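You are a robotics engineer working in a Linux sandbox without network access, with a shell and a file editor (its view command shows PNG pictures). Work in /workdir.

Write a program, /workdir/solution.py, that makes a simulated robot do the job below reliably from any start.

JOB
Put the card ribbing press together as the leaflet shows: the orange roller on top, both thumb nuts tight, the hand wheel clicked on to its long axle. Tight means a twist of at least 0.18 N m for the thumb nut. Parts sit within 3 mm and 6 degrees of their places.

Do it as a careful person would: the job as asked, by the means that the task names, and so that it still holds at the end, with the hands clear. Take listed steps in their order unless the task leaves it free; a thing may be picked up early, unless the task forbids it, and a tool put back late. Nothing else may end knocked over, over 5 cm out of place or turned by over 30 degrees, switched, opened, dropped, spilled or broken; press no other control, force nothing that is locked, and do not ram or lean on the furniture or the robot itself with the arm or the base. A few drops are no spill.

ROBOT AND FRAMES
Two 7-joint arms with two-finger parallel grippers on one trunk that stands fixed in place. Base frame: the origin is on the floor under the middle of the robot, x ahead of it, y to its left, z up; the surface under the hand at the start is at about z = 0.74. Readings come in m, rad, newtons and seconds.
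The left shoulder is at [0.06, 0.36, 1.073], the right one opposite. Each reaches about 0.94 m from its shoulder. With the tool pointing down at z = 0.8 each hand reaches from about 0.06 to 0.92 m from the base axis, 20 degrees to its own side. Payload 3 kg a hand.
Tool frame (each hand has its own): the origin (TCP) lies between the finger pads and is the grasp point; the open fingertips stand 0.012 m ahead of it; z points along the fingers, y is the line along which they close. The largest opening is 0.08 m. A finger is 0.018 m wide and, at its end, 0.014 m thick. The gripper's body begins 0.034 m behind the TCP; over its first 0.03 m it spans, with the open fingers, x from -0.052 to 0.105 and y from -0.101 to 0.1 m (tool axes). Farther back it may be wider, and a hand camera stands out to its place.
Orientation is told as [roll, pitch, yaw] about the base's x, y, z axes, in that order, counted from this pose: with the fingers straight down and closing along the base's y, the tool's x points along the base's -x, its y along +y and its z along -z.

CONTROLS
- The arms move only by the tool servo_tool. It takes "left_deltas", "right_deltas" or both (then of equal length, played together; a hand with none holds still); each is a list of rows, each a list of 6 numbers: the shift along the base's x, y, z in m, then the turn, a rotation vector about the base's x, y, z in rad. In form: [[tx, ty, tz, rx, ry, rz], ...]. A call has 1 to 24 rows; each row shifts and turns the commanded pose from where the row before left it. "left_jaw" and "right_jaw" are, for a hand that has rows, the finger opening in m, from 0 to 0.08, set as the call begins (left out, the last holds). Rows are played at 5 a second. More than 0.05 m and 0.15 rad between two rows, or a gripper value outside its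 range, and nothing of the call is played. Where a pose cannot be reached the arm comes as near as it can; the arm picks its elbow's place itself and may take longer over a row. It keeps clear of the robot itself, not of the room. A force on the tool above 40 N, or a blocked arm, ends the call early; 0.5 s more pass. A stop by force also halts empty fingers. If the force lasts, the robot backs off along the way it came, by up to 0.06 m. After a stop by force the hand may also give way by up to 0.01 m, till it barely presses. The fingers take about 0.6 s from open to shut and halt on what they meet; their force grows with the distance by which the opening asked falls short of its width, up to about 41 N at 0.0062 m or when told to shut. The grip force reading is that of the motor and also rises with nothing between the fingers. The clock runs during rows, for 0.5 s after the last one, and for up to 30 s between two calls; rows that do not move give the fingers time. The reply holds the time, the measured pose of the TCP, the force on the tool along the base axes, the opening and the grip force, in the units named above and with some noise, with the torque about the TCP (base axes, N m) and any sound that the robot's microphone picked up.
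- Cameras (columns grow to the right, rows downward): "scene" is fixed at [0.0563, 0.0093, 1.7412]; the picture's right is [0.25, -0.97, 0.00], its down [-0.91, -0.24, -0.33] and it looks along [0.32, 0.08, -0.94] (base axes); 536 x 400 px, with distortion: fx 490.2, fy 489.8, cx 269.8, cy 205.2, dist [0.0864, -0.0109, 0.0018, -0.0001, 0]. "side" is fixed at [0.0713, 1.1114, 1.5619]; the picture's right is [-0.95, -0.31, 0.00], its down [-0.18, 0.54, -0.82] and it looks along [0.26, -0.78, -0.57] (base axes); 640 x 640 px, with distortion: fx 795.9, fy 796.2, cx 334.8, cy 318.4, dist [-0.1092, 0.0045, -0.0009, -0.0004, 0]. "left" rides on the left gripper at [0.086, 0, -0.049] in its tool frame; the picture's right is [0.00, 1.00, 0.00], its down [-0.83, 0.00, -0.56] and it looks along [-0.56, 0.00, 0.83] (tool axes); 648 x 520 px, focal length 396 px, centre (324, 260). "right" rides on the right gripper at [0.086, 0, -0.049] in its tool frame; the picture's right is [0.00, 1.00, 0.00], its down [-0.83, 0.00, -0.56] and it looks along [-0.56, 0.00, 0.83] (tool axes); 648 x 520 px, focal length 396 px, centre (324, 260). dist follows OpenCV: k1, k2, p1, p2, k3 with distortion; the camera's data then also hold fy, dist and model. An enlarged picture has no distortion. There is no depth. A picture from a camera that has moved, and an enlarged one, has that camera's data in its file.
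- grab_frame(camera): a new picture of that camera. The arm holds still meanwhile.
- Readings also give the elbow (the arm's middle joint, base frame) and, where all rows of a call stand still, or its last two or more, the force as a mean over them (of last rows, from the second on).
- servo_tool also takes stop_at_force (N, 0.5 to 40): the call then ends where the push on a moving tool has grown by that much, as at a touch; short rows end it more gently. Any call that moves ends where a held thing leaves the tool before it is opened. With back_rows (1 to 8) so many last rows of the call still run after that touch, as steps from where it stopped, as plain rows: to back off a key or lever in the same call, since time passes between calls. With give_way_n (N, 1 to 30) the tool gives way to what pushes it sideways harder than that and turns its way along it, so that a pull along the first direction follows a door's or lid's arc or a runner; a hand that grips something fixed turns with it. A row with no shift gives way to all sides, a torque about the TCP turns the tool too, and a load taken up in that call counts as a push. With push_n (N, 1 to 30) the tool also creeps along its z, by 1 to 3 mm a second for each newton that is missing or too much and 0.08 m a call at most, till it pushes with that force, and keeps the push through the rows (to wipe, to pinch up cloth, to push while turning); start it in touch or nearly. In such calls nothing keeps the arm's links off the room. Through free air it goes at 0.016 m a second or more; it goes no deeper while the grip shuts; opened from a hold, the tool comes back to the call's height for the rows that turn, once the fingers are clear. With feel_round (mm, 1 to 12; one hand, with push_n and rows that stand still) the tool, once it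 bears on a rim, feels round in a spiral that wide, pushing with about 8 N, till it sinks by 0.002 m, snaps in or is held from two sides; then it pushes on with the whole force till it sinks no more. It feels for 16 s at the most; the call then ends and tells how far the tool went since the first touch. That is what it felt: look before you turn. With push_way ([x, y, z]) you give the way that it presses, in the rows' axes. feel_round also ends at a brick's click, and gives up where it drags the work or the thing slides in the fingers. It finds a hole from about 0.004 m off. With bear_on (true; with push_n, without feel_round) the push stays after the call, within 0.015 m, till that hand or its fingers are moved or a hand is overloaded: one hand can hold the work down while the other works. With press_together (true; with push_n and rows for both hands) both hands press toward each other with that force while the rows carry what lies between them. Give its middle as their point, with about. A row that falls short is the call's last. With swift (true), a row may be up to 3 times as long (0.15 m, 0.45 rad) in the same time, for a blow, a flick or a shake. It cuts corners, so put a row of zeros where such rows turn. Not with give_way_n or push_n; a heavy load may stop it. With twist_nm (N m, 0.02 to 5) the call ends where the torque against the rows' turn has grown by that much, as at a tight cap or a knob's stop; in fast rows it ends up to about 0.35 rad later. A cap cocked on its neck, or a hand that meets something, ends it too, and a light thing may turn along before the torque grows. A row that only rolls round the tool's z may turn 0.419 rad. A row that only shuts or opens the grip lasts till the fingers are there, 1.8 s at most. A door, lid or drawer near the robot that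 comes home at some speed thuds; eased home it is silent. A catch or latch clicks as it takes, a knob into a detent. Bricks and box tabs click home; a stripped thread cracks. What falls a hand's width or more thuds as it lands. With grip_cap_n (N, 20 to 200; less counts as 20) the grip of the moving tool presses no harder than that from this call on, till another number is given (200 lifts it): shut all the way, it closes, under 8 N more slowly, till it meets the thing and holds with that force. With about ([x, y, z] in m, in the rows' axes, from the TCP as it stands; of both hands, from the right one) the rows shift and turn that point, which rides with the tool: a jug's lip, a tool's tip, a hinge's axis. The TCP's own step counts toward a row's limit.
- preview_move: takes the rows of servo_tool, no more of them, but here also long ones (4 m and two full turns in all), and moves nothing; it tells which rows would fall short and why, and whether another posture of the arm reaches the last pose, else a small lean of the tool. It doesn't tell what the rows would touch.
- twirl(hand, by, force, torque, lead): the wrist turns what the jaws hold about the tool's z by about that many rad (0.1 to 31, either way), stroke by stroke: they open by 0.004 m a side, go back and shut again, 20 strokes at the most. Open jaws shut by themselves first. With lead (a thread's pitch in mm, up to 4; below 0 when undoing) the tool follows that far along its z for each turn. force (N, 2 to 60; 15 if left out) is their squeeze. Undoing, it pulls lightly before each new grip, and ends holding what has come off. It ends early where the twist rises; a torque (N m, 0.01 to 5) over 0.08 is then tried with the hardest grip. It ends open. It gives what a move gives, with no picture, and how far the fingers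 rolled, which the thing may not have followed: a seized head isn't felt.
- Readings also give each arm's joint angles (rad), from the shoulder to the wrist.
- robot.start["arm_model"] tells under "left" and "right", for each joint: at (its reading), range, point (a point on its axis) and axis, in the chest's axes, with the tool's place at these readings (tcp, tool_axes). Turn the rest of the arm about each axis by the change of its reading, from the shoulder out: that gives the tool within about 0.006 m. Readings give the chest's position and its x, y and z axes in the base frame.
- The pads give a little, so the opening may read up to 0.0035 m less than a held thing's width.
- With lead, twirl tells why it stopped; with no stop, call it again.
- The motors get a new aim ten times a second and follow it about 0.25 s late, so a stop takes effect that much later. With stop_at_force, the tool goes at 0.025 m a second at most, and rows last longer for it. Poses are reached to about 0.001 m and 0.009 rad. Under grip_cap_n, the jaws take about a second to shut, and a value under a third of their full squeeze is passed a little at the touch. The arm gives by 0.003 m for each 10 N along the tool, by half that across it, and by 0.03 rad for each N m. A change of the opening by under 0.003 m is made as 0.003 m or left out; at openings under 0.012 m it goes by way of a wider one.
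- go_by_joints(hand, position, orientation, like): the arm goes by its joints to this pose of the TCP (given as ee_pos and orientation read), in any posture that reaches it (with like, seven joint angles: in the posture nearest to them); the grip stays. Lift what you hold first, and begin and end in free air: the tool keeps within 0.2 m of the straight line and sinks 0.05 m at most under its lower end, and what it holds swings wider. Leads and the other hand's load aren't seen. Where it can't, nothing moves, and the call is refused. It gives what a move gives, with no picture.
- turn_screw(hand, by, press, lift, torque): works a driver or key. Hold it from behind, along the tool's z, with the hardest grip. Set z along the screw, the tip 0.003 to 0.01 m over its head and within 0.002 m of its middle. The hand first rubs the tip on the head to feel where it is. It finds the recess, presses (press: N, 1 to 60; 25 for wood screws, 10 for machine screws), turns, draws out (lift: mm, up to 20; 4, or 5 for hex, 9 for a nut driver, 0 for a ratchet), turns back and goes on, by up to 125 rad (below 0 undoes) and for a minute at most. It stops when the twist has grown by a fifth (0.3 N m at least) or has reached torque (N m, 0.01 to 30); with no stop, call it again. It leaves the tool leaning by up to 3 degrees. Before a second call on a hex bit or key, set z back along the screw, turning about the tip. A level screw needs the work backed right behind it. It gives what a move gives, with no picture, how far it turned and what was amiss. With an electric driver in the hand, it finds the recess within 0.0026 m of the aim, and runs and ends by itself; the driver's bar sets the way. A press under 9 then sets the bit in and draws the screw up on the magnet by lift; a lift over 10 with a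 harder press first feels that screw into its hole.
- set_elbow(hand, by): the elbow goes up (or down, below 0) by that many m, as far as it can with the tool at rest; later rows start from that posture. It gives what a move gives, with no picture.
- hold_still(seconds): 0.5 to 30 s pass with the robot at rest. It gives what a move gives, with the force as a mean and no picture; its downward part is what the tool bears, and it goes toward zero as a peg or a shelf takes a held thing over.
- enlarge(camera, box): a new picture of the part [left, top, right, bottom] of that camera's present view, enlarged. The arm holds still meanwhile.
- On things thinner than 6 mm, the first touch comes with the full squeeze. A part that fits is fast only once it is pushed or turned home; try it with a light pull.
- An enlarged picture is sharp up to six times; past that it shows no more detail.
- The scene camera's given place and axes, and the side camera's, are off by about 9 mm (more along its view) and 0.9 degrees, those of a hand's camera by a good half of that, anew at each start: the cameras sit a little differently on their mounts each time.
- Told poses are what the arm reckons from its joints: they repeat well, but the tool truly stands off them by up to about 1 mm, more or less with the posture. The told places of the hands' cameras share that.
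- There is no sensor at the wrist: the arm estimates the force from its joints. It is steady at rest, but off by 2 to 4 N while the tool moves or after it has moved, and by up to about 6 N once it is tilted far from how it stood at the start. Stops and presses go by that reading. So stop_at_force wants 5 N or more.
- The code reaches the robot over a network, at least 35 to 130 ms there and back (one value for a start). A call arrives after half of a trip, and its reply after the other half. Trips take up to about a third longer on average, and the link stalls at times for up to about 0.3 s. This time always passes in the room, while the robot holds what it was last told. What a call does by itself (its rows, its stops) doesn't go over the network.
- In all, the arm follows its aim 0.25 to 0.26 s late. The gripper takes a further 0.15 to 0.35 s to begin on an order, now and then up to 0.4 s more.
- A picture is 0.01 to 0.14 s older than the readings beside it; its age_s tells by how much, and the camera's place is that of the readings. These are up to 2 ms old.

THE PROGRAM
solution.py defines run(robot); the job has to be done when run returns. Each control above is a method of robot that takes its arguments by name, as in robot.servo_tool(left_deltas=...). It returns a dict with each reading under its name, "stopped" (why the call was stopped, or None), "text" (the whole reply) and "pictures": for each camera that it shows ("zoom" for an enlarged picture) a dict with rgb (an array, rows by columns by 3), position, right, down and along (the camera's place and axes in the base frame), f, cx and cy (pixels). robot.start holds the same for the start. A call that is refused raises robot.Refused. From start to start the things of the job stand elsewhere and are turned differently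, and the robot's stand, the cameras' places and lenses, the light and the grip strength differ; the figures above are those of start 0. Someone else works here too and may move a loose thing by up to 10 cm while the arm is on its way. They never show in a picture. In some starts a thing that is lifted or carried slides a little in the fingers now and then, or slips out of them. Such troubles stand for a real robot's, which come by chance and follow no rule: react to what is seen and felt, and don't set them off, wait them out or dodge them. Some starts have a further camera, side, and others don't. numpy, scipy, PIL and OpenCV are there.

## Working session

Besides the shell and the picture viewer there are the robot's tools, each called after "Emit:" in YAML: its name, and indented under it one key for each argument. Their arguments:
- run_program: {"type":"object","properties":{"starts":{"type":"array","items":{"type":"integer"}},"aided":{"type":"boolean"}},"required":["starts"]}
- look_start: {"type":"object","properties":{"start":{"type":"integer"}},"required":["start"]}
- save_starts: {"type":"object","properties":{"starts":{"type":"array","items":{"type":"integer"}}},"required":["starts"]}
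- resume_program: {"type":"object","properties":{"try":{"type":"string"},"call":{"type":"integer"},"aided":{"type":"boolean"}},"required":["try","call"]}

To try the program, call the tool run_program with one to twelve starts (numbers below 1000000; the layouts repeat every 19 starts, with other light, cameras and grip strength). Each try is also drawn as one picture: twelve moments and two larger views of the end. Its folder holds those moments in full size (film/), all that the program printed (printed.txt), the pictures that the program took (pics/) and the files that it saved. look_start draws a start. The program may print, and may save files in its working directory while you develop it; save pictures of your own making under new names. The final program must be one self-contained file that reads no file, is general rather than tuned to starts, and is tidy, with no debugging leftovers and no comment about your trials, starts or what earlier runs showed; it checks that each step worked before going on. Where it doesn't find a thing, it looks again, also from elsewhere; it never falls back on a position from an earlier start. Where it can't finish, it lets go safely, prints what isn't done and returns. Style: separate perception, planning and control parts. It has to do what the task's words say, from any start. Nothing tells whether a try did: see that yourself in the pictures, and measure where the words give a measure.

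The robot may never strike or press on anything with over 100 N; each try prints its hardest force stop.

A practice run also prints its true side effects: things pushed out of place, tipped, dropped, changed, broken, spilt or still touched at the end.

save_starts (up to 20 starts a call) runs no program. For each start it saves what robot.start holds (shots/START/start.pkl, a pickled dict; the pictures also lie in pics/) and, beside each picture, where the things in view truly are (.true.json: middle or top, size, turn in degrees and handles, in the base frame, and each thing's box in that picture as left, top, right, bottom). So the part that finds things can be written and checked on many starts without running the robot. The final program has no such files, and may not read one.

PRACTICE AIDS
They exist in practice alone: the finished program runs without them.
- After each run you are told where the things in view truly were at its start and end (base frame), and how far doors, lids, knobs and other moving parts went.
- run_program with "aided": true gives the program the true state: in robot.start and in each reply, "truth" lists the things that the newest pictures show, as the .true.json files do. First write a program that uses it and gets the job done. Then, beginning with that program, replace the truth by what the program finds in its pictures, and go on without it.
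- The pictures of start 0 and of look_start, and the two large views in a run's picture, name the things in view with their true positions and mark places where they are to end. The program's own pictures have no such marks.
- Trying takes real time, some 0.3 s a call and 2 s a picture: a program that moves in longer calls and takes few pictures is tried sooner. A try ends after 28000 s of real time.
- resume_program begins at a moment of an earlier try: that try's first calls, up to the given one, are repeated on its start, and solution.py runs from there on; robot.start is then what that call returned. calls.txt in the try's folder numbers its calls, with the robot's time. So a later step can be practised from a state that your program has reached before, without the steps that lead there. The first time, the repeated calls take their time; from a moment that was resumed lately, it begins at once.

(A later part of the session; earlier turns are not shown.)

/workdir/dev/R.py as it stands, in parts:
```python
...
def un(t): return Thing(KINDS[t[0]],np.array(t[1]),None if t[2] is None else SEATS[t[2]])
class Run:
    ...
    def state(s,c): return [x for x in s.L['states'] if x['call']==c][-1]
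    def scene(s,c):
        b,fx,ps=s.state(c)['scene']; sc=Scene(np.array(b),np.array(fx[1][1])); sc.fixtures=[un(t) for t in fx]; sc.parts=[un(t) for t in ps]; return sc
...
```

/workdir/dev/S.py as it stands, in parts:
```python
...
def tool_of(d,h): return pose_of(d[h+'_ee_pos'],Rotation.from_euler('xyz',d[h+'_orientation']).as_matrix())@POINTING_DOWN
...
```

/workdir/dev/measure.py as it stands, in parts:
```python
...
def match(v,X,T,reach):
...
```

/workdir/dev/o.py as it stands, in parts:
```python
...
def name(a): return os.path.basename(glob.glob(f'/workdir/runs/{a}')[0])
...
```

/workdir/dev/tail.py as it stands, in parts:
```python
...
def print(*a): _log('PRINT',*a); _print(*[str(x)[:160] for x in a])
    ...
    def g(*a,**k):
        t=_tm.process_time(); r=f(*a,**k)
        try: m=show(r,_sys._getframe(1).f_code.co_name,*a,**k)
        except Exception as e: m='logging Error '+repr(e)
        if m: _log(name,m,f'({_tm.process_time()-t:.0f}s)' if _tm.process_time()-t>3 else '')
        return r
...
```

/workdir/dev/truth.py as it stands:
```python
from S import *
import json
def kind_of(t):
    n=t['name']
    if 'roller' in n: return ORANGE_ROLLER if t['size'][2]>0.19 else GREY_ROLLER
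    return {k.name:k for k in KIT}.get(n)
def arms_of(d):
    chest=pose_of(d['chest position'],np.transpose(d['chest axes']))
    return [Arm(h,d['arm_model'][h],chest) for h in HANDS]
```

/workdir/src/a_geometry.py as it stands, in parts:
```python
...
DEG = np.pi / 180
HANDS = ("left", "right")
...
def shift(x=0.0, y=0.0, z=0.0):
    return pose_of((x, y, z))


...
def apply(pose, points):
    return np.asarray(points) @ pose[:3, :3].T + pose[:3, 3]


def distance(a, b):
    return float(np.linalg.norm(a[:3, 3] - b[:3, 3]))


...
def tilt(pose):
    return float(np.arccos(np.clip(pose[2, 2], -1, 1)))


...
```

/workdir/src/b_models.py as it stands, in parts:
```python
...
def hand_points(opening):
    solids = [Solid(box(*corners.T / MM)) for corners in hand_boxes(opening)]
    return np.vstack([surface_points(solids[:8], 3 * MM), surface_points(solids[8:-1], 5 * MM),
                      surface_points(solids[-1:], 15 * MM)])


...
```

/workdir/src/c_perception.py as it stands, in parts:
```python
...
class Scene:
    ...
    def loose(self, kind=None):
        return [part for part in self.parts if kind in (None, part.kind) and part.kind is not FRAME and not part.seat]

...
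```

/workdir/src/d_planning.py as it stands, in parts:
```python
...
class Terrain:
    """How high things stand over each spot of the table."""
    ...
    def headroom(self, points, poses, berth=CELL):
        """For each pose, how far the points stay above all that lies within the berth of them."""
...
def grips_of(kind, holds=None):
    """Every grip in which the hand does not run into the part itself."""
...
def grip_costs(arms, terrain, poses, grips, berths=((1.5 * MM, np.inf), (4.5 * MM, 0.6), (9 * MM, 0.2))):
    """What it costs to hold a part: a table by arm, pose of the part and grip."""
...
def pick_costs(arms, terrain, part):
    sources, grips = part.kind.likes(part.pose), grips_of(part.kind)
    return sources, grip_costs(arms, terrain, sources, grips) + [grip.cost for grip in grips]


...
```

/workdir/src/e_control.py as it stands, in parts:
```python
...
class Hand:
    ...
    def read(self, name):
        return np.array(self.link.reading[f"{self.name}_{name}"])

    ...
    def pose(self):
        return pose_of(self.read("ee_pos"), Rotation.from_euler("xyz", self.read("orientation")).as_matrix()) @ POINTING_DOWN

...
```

View /workdir/view/m.png

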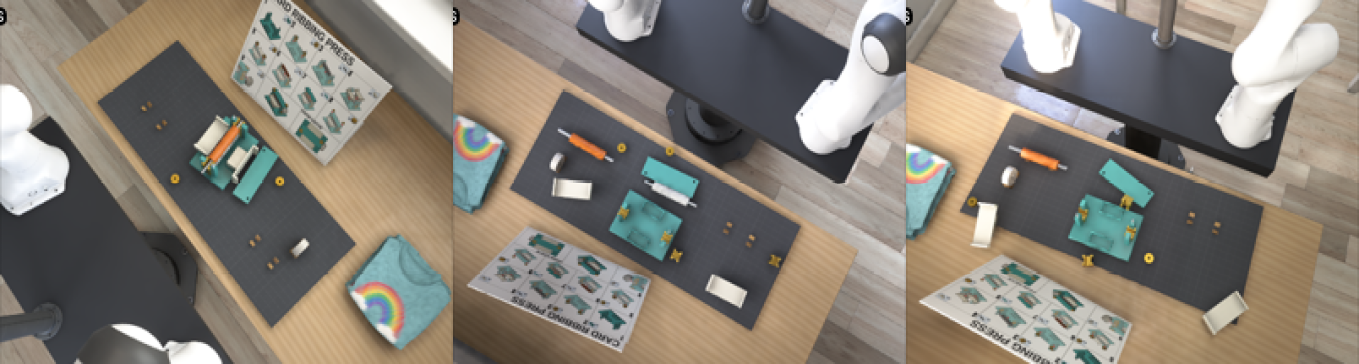

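```bash
cd /workdir/dev && cat > t_drop.py <<'E'
from R import *
import re
for n in sorted(glob.glob('/workdir/runs/'+sys.argv[1])):
    r=Run(os.path.basename(n)); L=open(n+'/dev.txt').read().split('\n')
    for i,l in enumerate(L):
        m=re.match(r'\[(\d+) \d+s\] (DROP|PRINT.*held thing)',l)
        if not m: continue
        c=int(m[1]); st=r.state(c-1); h=[k for k in (0,1) if st['hands'][k][1]][0]; ld=un(st['hands'][h][1]); P=tool_of(r.L['calls'][c-1][2],HANDS[h])@ld.pose
        nx=[int(x[1:].split()[0]) for x in L[i+1:] if 'plan_transfer' in x][:1]
        if not nx: continue
        old=r.scene(c-1).loose(ld.kind); new=[p for p in r.scene(nx[0]).loose(ld.kind) if all(distance(p.pose,o.pose)>0.01 for o in old)]
        print(n[-2:],c,m[2][:1],ld.kind.name.split()[-1],f'h{(P[2,3]-0.763)*1000:.0f}',[(int(np.linalg.norm((p.pose-P)[:2,3])*1000),int(tilt(p.pose)/DEG)) for p in new],end='; ')
E
python t_drop.py '016*'; cat > why.py <<'E'
from R import *
r=Run(os.path.basename(glob.glob('/workdir/runs/'+sys.argv[1])[0])); sc=r.scene(len(r.L['calls'])-3 if len(sys.argv)<4 else int(sys.argv[3]))
for p in [p for p in sc.loose() if sys.argv[2] in p.kind.name]:
    T=Terrain(sc,[p]); G=grips_of(p.kind); src,c=pick_costs(r.arms,T,p); print('\n',p.position*1000,p.pose[:3,2],'pick',c.min())
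    if np.isfinite(c.min()): continue
    ok=np.isfinite(grip_costs(r.arms,T,src,G,berths=())).any(0).ravel()
    tools=np.array([s@g.tool for s in src for g in G])[ok]; GG=np.array(G*len(src))[ok]
    h=np.array([T.headroom(hand_points(g.opening),[t])[0] for t,g in zip(tools,GG)])
    for i in np.argsort(-h)[:12:4]:
        t=tools[i]; P=hand_points(GG[i].opening); hh=T.headroom(np.zeros((1,3)),[shift(*x) for x in apply(t,P)])
        print(round(h[i]*1000,1),GG[i].hold.point,t[:3,2],P[hh.argmin()]*1000,apply(t,P[hh.argmin()])*1000)
E
python why.py '016*53' grey;  python why.py '016*52' plate
```

```text
40 76 D roller h64 [(14, 91)]; 40 109 D roller h82 [(22, 87)]; 40 159 P platform h137 [(72, 0)]; 40 222 P block h35 [(5, 0)]; 40 268 D block h30 [(9, 0)]; 40 297 D block h33 [(12, 2)]; 40 363 P plate h18 [(0, 0)]; 40 412 P nut h34 [(30, 0)]; 40 436 D nut h63 [(21, 0)]; 40 463 D nut h60 [(9, 0)]; 40 556 D wheel h37 [(26, 179)]; 40 579 D wheel h22 [(2, 179)]; 52 42 D block h27 [(2, 0)]; 52 98 D block h25 [(16, 0)]; 52 148 D roller h66 [(17, 90)]; 52 182 D roller h55 [(62, 91)]; 52 231 D platform h68 [(21, 0)]; 52 264 D platform h62 [(16, 0)]; 52 372 D roller h28 [(22, 90)]; 52 400 D roller h34 [(12, 89)]; 52 450 D plate h138 [(71, 0)]; 53 40 D block h51 [(3, 0)]; 53 110 D roller h80 [(37, 90)]; 56 45 D block h38 [(19, 69)]; 56 100 D block h37 [(10, 1)]; 
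 [458.91  26.48 781.18] [-0.07  0.98 -0.2 ] pick 0.017145786459336527

 [548.96 -87.59 756.19] [-0.01  0.    1.  ] pick inf
-35.5 (-45, 0, 4.5) [-0.24 -0.07 -0.97] [ 10. -54.  -6.] [503.9  -43.78 770.29]
-39.2 (-45, 0, 4.5) [-0.48 -0.13 -0.87] [-10.  54.  -6.] [505.98 -43.23 766.59]
-39.4 (45, 0, 4.5) [-0.24 -0.07 -0.97] [ 10. -54.  -6.] [502.92 -44.06 766.42]
```

```bash
cd /workdir && wc -l src/*.py && ls && ls dev
```

```text
   217 src/a_geometry.py
   247 src/b_models.py
   657 src/c_perception.py
   458 src/d_planning.py
   156 src/e_control.py
   466 src/f_job.py
  2201 total
dev
pics
runs
shots
solution.py
src
start0
view
M0.pkl
M1.pkl
R.py
S.py
build.py
calls.py
ed.py
lib0.py
measure.py
measure2.py
measure3.py
mont.py
mounts.pkl
o.py
s.sh
scenes.pkl
stats.py
t1.py
t12.py
t_again.py
t_carry.py
t_col.py
t_drop.py
t_hole.py
t_hole2.py
t_mount.py
t_or.py
t_parts.py
t_plan.py
t_post.py
t_tw.py
t_wheel.py
tail.py
tri.py
truth.py
why.py
x1.py
x2.py
x3.py
x4.py
x_drop.py
```

```bash
cd /workdir && cat src/f_job.py
```

```text
# ======================================================================================
# Control: the job
# ======================================================================================

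# Where the left and the right hand look over the board from: x and y from its middle.
LOOKOUTS = (((-0.04, 0.22), (-0.04, -0.22)), ((0.06, 0.38), (0.04, -0.04)), ((0.04, 0.04), (0.06, -0.38)),
            ((-0.12, 0.3), (-0.12, -0.3)))
TIGHT, FIRM = 0.19, 0.3  # newton metres: what a nut has to bear, and what it is given if the grip allows
NUT_GRIP = shift(z=NUT.holds[0].point[2] * MM + PAD_MIDDLE) @ POINTING_DOWN
WHEEL_PUSH = 30  # newtons
ATTEMPTS = 7


class Fitter:
    """Puts the press together."""

    def __init__(self, robot):
        self.link = Link(robot)
        chest = pose_of(robot.start["chest position"], Rotation.from_matrix(robot.start["chest axes"]).as_matrix().T)
        self.arms = [Arm(name, robot.start["arm_model"][name], chest) for name in HANDS]
        self.hands = {arm: Hand(self.link, arm) for arm in self.arms}
        self.scene = None
        self.wheel_clicked = False

    def other(self, hand):
        return next(other for other in self.hands.values() if other is not hand)

    # ---------- Getting about

    def travel(self, hand, goal, jaw=None):
        terrain = Terrain(self.scene)
        if hand.load:
            hand.move(*plan_carry(hand.arm, terrain, hand.points, hand.load, hand.pose, goal), pace=0.4)
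        else:
            hand.move(*plan_path(hand.arm, terrain, hand.points, hand.pose, goal), pace=1.0, jaw=jaw)

    def park(self, hand):
        goal = shift(0.27, hand.side * 0.72, 1.08) @ turn(z=hand.side) @ POINTING_DOWN
        if distance(hand.pose, goal) > 0.03:
            try:
                self.travel(hand, goal)
            except FellShort:
                hand.rise(max(goal[2, 3] - hand.pose[2, 3], 0.01), pace=0.8)
            if distance(hand.pose, goal) > 0.03 or hand.wound_up:
                hand.unwind(goal)

    # ---------- Looking

    def first_look(self):
        """Learns how the cameras sit on the hands, and where the board and the leaflet are."""
        for hand in self.hands.values():
            hand.move(raised(hand.pose, 1.15 - hand.pose[2, 3]), pace=1.0)
        for x, y, z in ((0.4, 0.22, 1.25), (0.5, 0.26, 1.2), (0.44, 0.3, 1.28)):
            for hand in sorted(self.hands.values(), key=lambda hand: hand.side * hand.pose[1, 3]):
                hand.move(shift(x, hand.side * y, z) @ turn(y=12 * DEG) @ POINTING_DOWN, pace=1.0, jaw=WIDEST_OPENING)
            views = []
            for hand in self.hands.values():
                wide = hand.picture()
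                found = fit_mount(wide, [hand.picture(box) for box in FINGER_BOXES], hand.opening)
                if found.match > 0.45:
                    hand.mount = found.pose
                    views.append(View(wide, hand.pose @ hand.mount, [(shape, hand.pose @ at) for shape, at in hand.carried]))
            board = find_board(views) if len(views) == len(HANDS) else None
            if board and board.match > 0.3:
                board = raised(board.pose, TABLE_HEIGHT + BOARD_THICKNESS - board.pose[2, 3])
                self.scene = Scene(board, find_leaflet(views, board).pose)
                return
        raise Setback("the cameras do not show the fingers and the board")

    def survey(self):
        """Finds the frame and all loose parts anew, from as many places as it takes."""
        scene = self.scene
        found = copy.copy(scene)
        found.parts = [scene.frame] + scene.built_in if scene.built_in else []
        for places in LOOKOUTS:
            goals = {hand: plan_lookout(hand.arm, scene, *place) for hand, place in zip(self.hands.values(), places)}
            for hand in sorted(goals, key=lambda hand: hand.side * (hand.pose[1, 3] - goals[hand][1, 3])):
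                with contextlib.suppress(FellShort):
                    self.travel(hand, goals[hand], jaw=WIDEST_OPENING)
            views = {hand: hand.view() for hand in goals}
            if found.built_in:
                found.follow_frame(best_fit(find_frame(found, [view], 0.12) for view in views.values()))
            found.fill_up([find for hand in goals for find in find_parts(views[hand], hand.view_of_pixels, found)])
            if not found.missing():
                break
        scene.parts = found.parts
        if scene.frame is None:
            raise Setback("the frame was not found")

    def views_of(self, hand, thing, count):
        """Views of the thing from several sides, taken one by one as they are asked for."""
        self.park(self.other(hand))
        for tool in plan_viewpoints(hand.arm, self.scene, thing, hand.mount, hand.carried,
                                    0.2 + thing.kind.shape.radius / 2)[:count]:
            self.travel(hand, tool, jaw=WIDEST_OPENING)
            yield hand.view()

    def sight_frame(self, views):
        """Brings the frame's pose up to date, and tells whether the views show it."""
        return self.scene.follow_frame(find_frame(self.scene, views, 0.02))

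    def sight_load(self, hand):
        """Brings up to date how the part lies in the hand, and gives the view."""
        load = hand.load
        if not hand.has(hand.grip):
            raise Setback(f"the {load.kind.name} has slipped")
        view = hand.view()
        found = find_in_hand(load, view, hand.pose)
        if found.match < 0.35:
            raise Setback(f"the {load.kind.name} has shifted in the hand")
        load.pose = load.kind.nearest(inverse(hand.pose) @ found.pose, load.pose)
        view.blockers.append((load.kind.shape, found.pose))
        return view

    def sits(self, part, seat, views):
        """Whether one of the views shows the part in its seat. Else the part gets the pose that they show."""
        for view in views:
            if self.sight_frame([view]):
                place = self.scene.frame.pose @ seat.pose
                found = find_in_seat(part, seat, view, self.scene)
                if found.match > FAIR_MATCH and found.edges > 15:
                    if distance(found.pose, place) < 3 * MM and part.kind.turned(found.pose, place) < 5 * DEG:
                        return True
                    part.pose = found.pose
        return False

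    def confirm(self, hand, part, seat):
        """Draws the hand back from a part that it has let go, and looks whether the part sits in its seat."""
        hand.rise(0.06)
        if not self.sits(part, seat, itertools.chain([hand.view()], self.views_of(hand, part, 2))):
            raise Setback(f"the {part.kind.name} does not sit right")
        self.scene.note_seated(part, seat)

    # ---------- Taking and leaving parts

    def reach_for(self, hand, transfer):
        """Brings the open fingers round the part, unless a close look finds that it lies otherwise than planned."""
        part, grip, scene = transfer.part, transfer.grip, self.scene

        def tool_at(height):
            tool = part.kind.nearest(part.pose, transfer.source) @ grip.tool
            return shift(*height * unit(UP - tool[2, 1] * tool[:3, 1])) @ tool

        self.park(self.other(hand))
        self.travel(hand, tool_at(HOVER), jaw=grip.opening)
        above = hand.view()
        for view in itertools.chain([above], self.views_of(hand, part, 1)):
            found = find_again(part, view, scene)
            if found.match > 0.45:
                break
        else:
            raise Setback(f"the {part.kind.name} is not where it was")
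        part.pose = found.pose
        if distance(part.pose, transfer.source) > 6 * MM or part.kind.turned(part.pose, transfer.source) > 7 * DEG:
            return False
        if view is not above:
            self.travel(hand, tool_at(HOVER), jaw=grip.opening)
        hand.move(tool_at(0.03))
        close = hand.view_of(apply(part.pose, part.kind.shape.corners))
        if fit_lying(part.kind, part.pose, close, scene.around(part)).match < 0.35:
            return False
        part.pose = fit(part.kind.shape, part.pose, [view, close], 2 * MM, scene.around(part),
                        (0.005, 0.005, 0.002, 0.03, 0.03, 0.1), np.eye(4)).pose
        if hand.feel(tool_at(0.022), tool_at(0)) > 2.5 * MM:
            raise Setback(f"the hand met something on its way to the {part.kind.name}")
        return True

    def reach(self, planner):
        """Brings open fingers round a part as the planner proposes, and gives the hand and the plan."""
        for _ in range(4):
            transfer = planner()
            if not np.isfinite(transfer.cost):
                raise Setback("there is no way to take the part")
            if self.reach_for(self.hands[transfer.arm], transfer):
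                return self.hands[transfer.arm], transfer
        raise Setback(f"the {transfer.part.kind.name} could not be made out")

    def take(self, planner):
        """Takes up a part as the planner proposes, and gives the hand and the plan."""
        hand, transfer = self.reach(planner)
        part, grip = transfer.part, transfer.grip
        way_out = part.pose[:3, 2] if part in dict(self.scene.arrivals(WHEEL_SEATS, 1)) else UP
        hand.set_jaw(0)
        if not hand.has(grip):
            hand.set_jaw(max(grip.opening, hand.opening + FINGER_ROOM))
            raise Setback(f"the fingers missed the {part.kind.name}")
        self.scene.parts.remove(part)
        hand.load, hand.grip = Thing(part.kind, inverse(grip.tool)), grip
        hand.move(shift(*0.025 * way_out) @ hand.pose, pace=0.2)
        self.sight_load(hand)
        return hand, transfer

    def let_go(self, hand, slide=0.0):
        """Opens the fingers a little and gives the part, which is back in the scene."""
        part = Thing(hand.load.kind, raised(hand.pose @ hand.load.pose, -slide))
        hand.set_jaw(max(hand.grip.opening, hand.opening + FINGER_ROOM))
        hand.load = None
        self.scene.parts.append(part)
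        return part

    def put_down(self, hand, target=None):
        """Lays the part on the board: at the target if the grip allows, else wherever it does."""
        for _ in range(3):
            if target is None:
                target = plan_putting_down(hand.arm, self.scene, hand.load.kind, hand.present_grip, hand.pose)
            self.travel(hand, raised(target, 0.03) @ inverse(hand.load.pose))
            with contextlib.suppress(Setback):
                self.sight_load(hand)
            tool = target @ inverse(hand.load.pose)
            if can_place(hand.arm, self.scene, hand.present_grip, raised(target, 3 * MM)):
                break
            target = None
        hand.feel(raised(tool, 0.02), raised(tool, -MM))
        self.let_go(hand)
        hand.rise(HOVER)

    def bring(self, seats, *extra_costs):
        """Gets a part for one of the seats into a hand, in a grip that can seat it."""
        def planner():
            parts = self.scene.loose(seats[0].kind)
            if not parts:
                raise Setback(f"no {seats[0].kind.name} was found")
            return plan_transfer(self.arms, self.scene, parts, seats, *extra_costs)

        for _ in range(5):
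            hand, transfer = self.take(planner)
            if transfer.seat:
                return hand, transfer
            self.put_down(hand, transfer.target)
        raise Setback(f"the {seats[0].kind.name} could not be turned the right way up")

    # ---------- Building parts in

    def approach(self, hand, transfer):
        """A function that gives the tool's pose for a gap between the part and the place where it is let go."""
        place = inverse(self.scene.frame.pose) @ transfer.target
        return lambda gap: self.scene.frame.pose @ shift(*gap * transfer.seat.way_out) @ place @ inverse(hand.load.pose)

    def line_up(self, hand, tool_at, gap):
        """Brings the part to this gap from its place, by sight."""
        peek = plan_peek(hand.arm, self.scene, tool_at(gap + 0.045), hand.mount, hand.carried)
        self.travel(hand, peek)
        views = [self.sight_load(hand)]
        if not self.sight_frame(views):
            raise Setback("the frame is not where it was")
        if distance(peek, tool_at(gap + 0.045)) > 0.03:
            self.travel(hand, tool_at(gap + 0.03))
        hand.move(tool_at(gap))
        views.append(self.sight_load(hand))
        if not self.sight_frame(views):
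            raise Setback("the frame is not where it was")
        if not can_place(hand.arm, self.scene, hand.present_grip, tool_at(1.5 * MM) @ hand.load.pose):
            raise Setback(f"the {hand.load.kind.name} has slid too far in the fingers")

    def lower_in(self, hand, transfer, short=2.5 * MM):
        """Lowers the part into the frame, to no more than short above the place where it is let go."""
        tool_at = self.approach(hand, transfer)
        entry = transfer.seat.depth - transfer.slide
        for _ in range(3):
            self.line_up(hand, tool_at, entry + 8 * MM)
            if hand.feel(tool_at(entry + 3 * MM), tool_at(-0.5 * MM)) < short:
                return
            hand.move(tool_at(entry + 0.02), pace=0.2)
        raise Setback(f"the {hand.load.kind.name} does not go in")

    def build_in(self, seats):
        hand, transfer = self.bring(seats)
        self.lower_in(hand, transfer)
        self.confirm(hand, self.let_go(hand, transfer.slide), transfer.seat)

    def build_in_orange_roller(self, seats):
        """Its long axle goes to the end of the frame where the wheel can best be pushed on."""
        self.build_in([seats[wheel_end(self.arms, self.scene)]])

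    def screw_on(self, seats):
        """Runs a nut down its stud till it is tight."""
        nut, seat = next(self.scene.arrivals(seats, 1), (None, None))
        if nut:
            hand, _ = self.reach(lambda: plan_transfer(self.arms, self.scene, [nut], [seat]))
        else:
            hand, nut, seat = self.start_nut(seats)
        self.tighten(hand, nut, self.scene.frame.pose @ seat.pose)
        self.confirm(hand, nut, seat)

    def start_nut(self, seats):
        """Sets a nut on a stud, and starts it on the thread with a turn about its own axis."""
        hand, transfer = self.bring(seats)
        self.lower_in(hand, transfer, short=8 * MM)
        room = np.clip(hand.arm.high[6] - hand.read("joint angles")[6], 0.1, 2)
        hand.move(*hand.pose @ hand.load.pose @ nudges(0, 0, 0, 0, 0, np.linspace(0, -room, 12)) @ inverse(hand.load.pose),
                  pace=1.0)
        return hand, self.let_go(hand), transfer.seat

    def tighten(self, hand, nut, place):
        gap = nut.pose[2, 3] - place[2, 3]
        for _ in range(9):
            hand.move(NUT.nearest(raised(place, gap), hand.pose @ inverse(NUT_GRIP)) @ NUT_GRIP)
            rolled = hand.twirl(31, TIGHT)
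            found = find_on_stud(place, hand.view())
            if found.match < FAIR_MATCH:
                raise Setback("the thumb nut has come off its stud")
            nut.pose, gap = found.pose, found.pose[2, 3] - place[2, 3]
            if np.isfinite(rolled) and gap < 2 * MM:
                hand.twirl(1, FIRM)
                if hand.twirl(1, TIGHT) < 0.15:
                    return
            elif np.isfinite(rolled):  # cross-threaded
                self.link("twirl", hand=hand.name, by=-3, lead=-NUT_PITCH, force=40)
                hand.set_jaw(hand.grip.opening)
        raise Setback("the thumb nut does not get tight")

    def brace(self, helper, seat, hand, tool):
        """Holds the press by its top plate, clear of the other hand's pose."""
        scene = self.scene
        plan = plan_brace(helper.arm, scene, seat, hand.arm, tool)
        if not np.isfinite(plan.cost):
            raise Setback("there is no way to hold the press")
        hold = inverse(scene.frame.pose) @ plan.source @ plan.grip.tool
        self.travel(helper, raised(scene.frame.pose @ hold, 0.06), jaw=plan.grip.opening)
        self.sight_frame([helper.view()])
        if helper.feel(raised(scene.frame.pose @ hold, 0.03), scene.frame.pose @ hold) > 3 * MM:
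            raise Setback("the hand met something on its way to the top plate")
        helper.set_jaw(0)
        if not helper.has(plan.grip):
            raise Setback("the fingers missed the top plate")

    def click_on(self, hand, tool_at, depth):
        """Slides the wheel over the axle and pushes harder step by step. Tells whether it clicked."""
        def clicked():
            return "snap" in self.link.heard or "click" in self.link.heard

        self.link.heard = ""
        if hand.feel(tool_at(depth + 4 * MM), tool_at(-4 * MM)) > depth - 2 * MM:
            return False
        step, steps = np.r_[(tool_at(0) - tool_at(3 * MM))[:3, 3], 0, 0, 0], 0
        while not clicked() and steps < 9 and np.linalg.norm(hand.read("wrist_force")) < WHEEL_PUSH:
            if hand.play([step.tolist(), STILL]):
                return clicked()
            steps += 1
        hand.play([(-step).tolist()] * steps)
        return clicked()

    def push_on(self, seats):
        """One hand holds the press while the other pushes the wheel on till it clicks."""
        scene = self.scene
        seat = next(seat for seat, roller in zip(seats, ORANGE_ROLLER_SEATS) if scene.occupant(roller))
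        hand, transfer = self.bring([seat], bracing_costs(self.arms, scene, seat))
        helper, tool_at = self.other(hand), self.approach(hand, transfer)
        self.line_up(hand, tool_at, seat.depth + 0.02)
        self.brace(helper, seat, hand, tool_at(0))
        for _ in range(3):
            self.line_up(hand, tool_at, seat.depth + 8 * MM)
            if self.click_on(hand, tool_at, seat.depth):
                break
            hand.move(tool_at(seat.depth + 0.02), pace=0.2)
        else:
            raise Setback("the hand wheel does not click on")
        self.wheel_clicked = True
        for _ in range(2):
            hand.move(tool_at(0), pace=0.1)  # draws the roller back to the middle of its play
        wheel = self.let_go(hand)
        self.withdraw(helper)
        self.park(helper)
        self.confirm(hand, wheel, seat)

    # ---------- The whole job

    def make_room(self, seats):
        """Moves away the loose parts that filling the seats would shut in."""
        for part in parts_shut_in(self.arms, self.scene, seats):
            def planner():
                return plan_setting_aside(self.arms, self.scene.with_filled(seats), part)

            if np.isfinite(planner().cost):
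                hand, transfer = self.take(planner)
                self.put_down(hand, transfer.target)

    def withdraw(self, hand):
        """Opens a hand that carries nothing, and lifts it clear."""
        if hand.pose[2, 3] < TABLE_HEIGHT + 0.14:
            if hand.read("grasp_force") > 5:
                hand.set_jaw(hand.opening + 2 * FINGER_ROOM)
            hand.rise(0.06)

    def free_hands(self):
        """Gets both hands empty and clear of the work."""
        for hand in sorted(self.hands.values(), key=lambda hand: hand.load is not None):
            if hand.load and self.wheel_clicked:
                self.let_go(hand)
            if hand.load:
                self.park(self.other(hand))
                hand.set_jaw(0)
            if hand.load and hand.opening > MM:
                self.put_down(hand)
            else:
                hand.load = None
                self.withdraw(hand)
            if self.scene and hand.wound_up:
                self.park(hand)

    def persist(self, action, recovery):
        """Does the action, and after each setback frees the hands, recovers and tries again."""
        for attempt in range(ATTEMPTS):
            try:
                if attempt:
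                    self.free_hands()
                    recovery()
                return action()
            except Setback as setback:
                print(f"Setback: {setback}")
                if attempt == ATTEMPTS - 1:
                    raise

    def fill(self, seats, count, action):
        """Fills seats till this many have their part."""
        def build():
            free = [seat for seat in seats if not self.scene.occupant(seat)]
            if len(seats) - len(free) < count:
                self.make_room(free)
                action(free)

        def look_again():
            self.survey()
            for part, seat in self.scene.arrivals(seats, 0):
                if part.kind not in (NUT, WHEEL) or self.wheel_clicked:
                    self.scene.note_seated(part, seat)

        self.persist(build, look_again)

    def steps(self):
        """The leaflet's steps: the seats, how many of them get a part, and how."""
        return ((LOWER_BLOCK_SEATS, 2, self.build_in), (GREY_ROLLER_SEATS, 1, self.build_in),
                (PLATFORM_SEATS, 2, self.build_in), (UPPER_BLOCK_SEATS, 2, self.build_in),
                (ORANGE_ROLLER_SEATS, 1, self.build_in_orange_roller), (PLATE_SEATS, 1, self.build_in),
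                (NUT_SEATS, 2, self.screw_on), (WHEEL_SEATS, 1, self.push_on))

    def assemble(self):
        if self.scene is None:
            self.persist(self.first_look, self.free_hands)
            self.persist(self.survey, self.free_hands)
            self.scene.note_cradles()
        for seats, count, action in self.steps():
            for filled in range(count):
                self.fill(seats, filled + 1, action)

    def stand_clear(self):
        self.free_hands()
        for hand in self.hands.values() if self.scene else ():
            self.park(hand)

    def left_to_do(self):
        built_in = [part.kind for part in self.scene.built_in] if self.scene else []
        return [kind.name for kind in KIT if kind is not FRAME and built_in.count(kind) < kind.count]


def run(robot):
    fitter = Fitter(robot)
    try:
        fitter.assemble()
        print("The press is assembled.")
    except Setback:
        print("Not finished. Still to be fitted:", ", ".join(fitter.left_to_do()))
    with contextlib.suppress(Setback):
        fitter.persist(fitter.stand_clear, fitter.free_hands)
```

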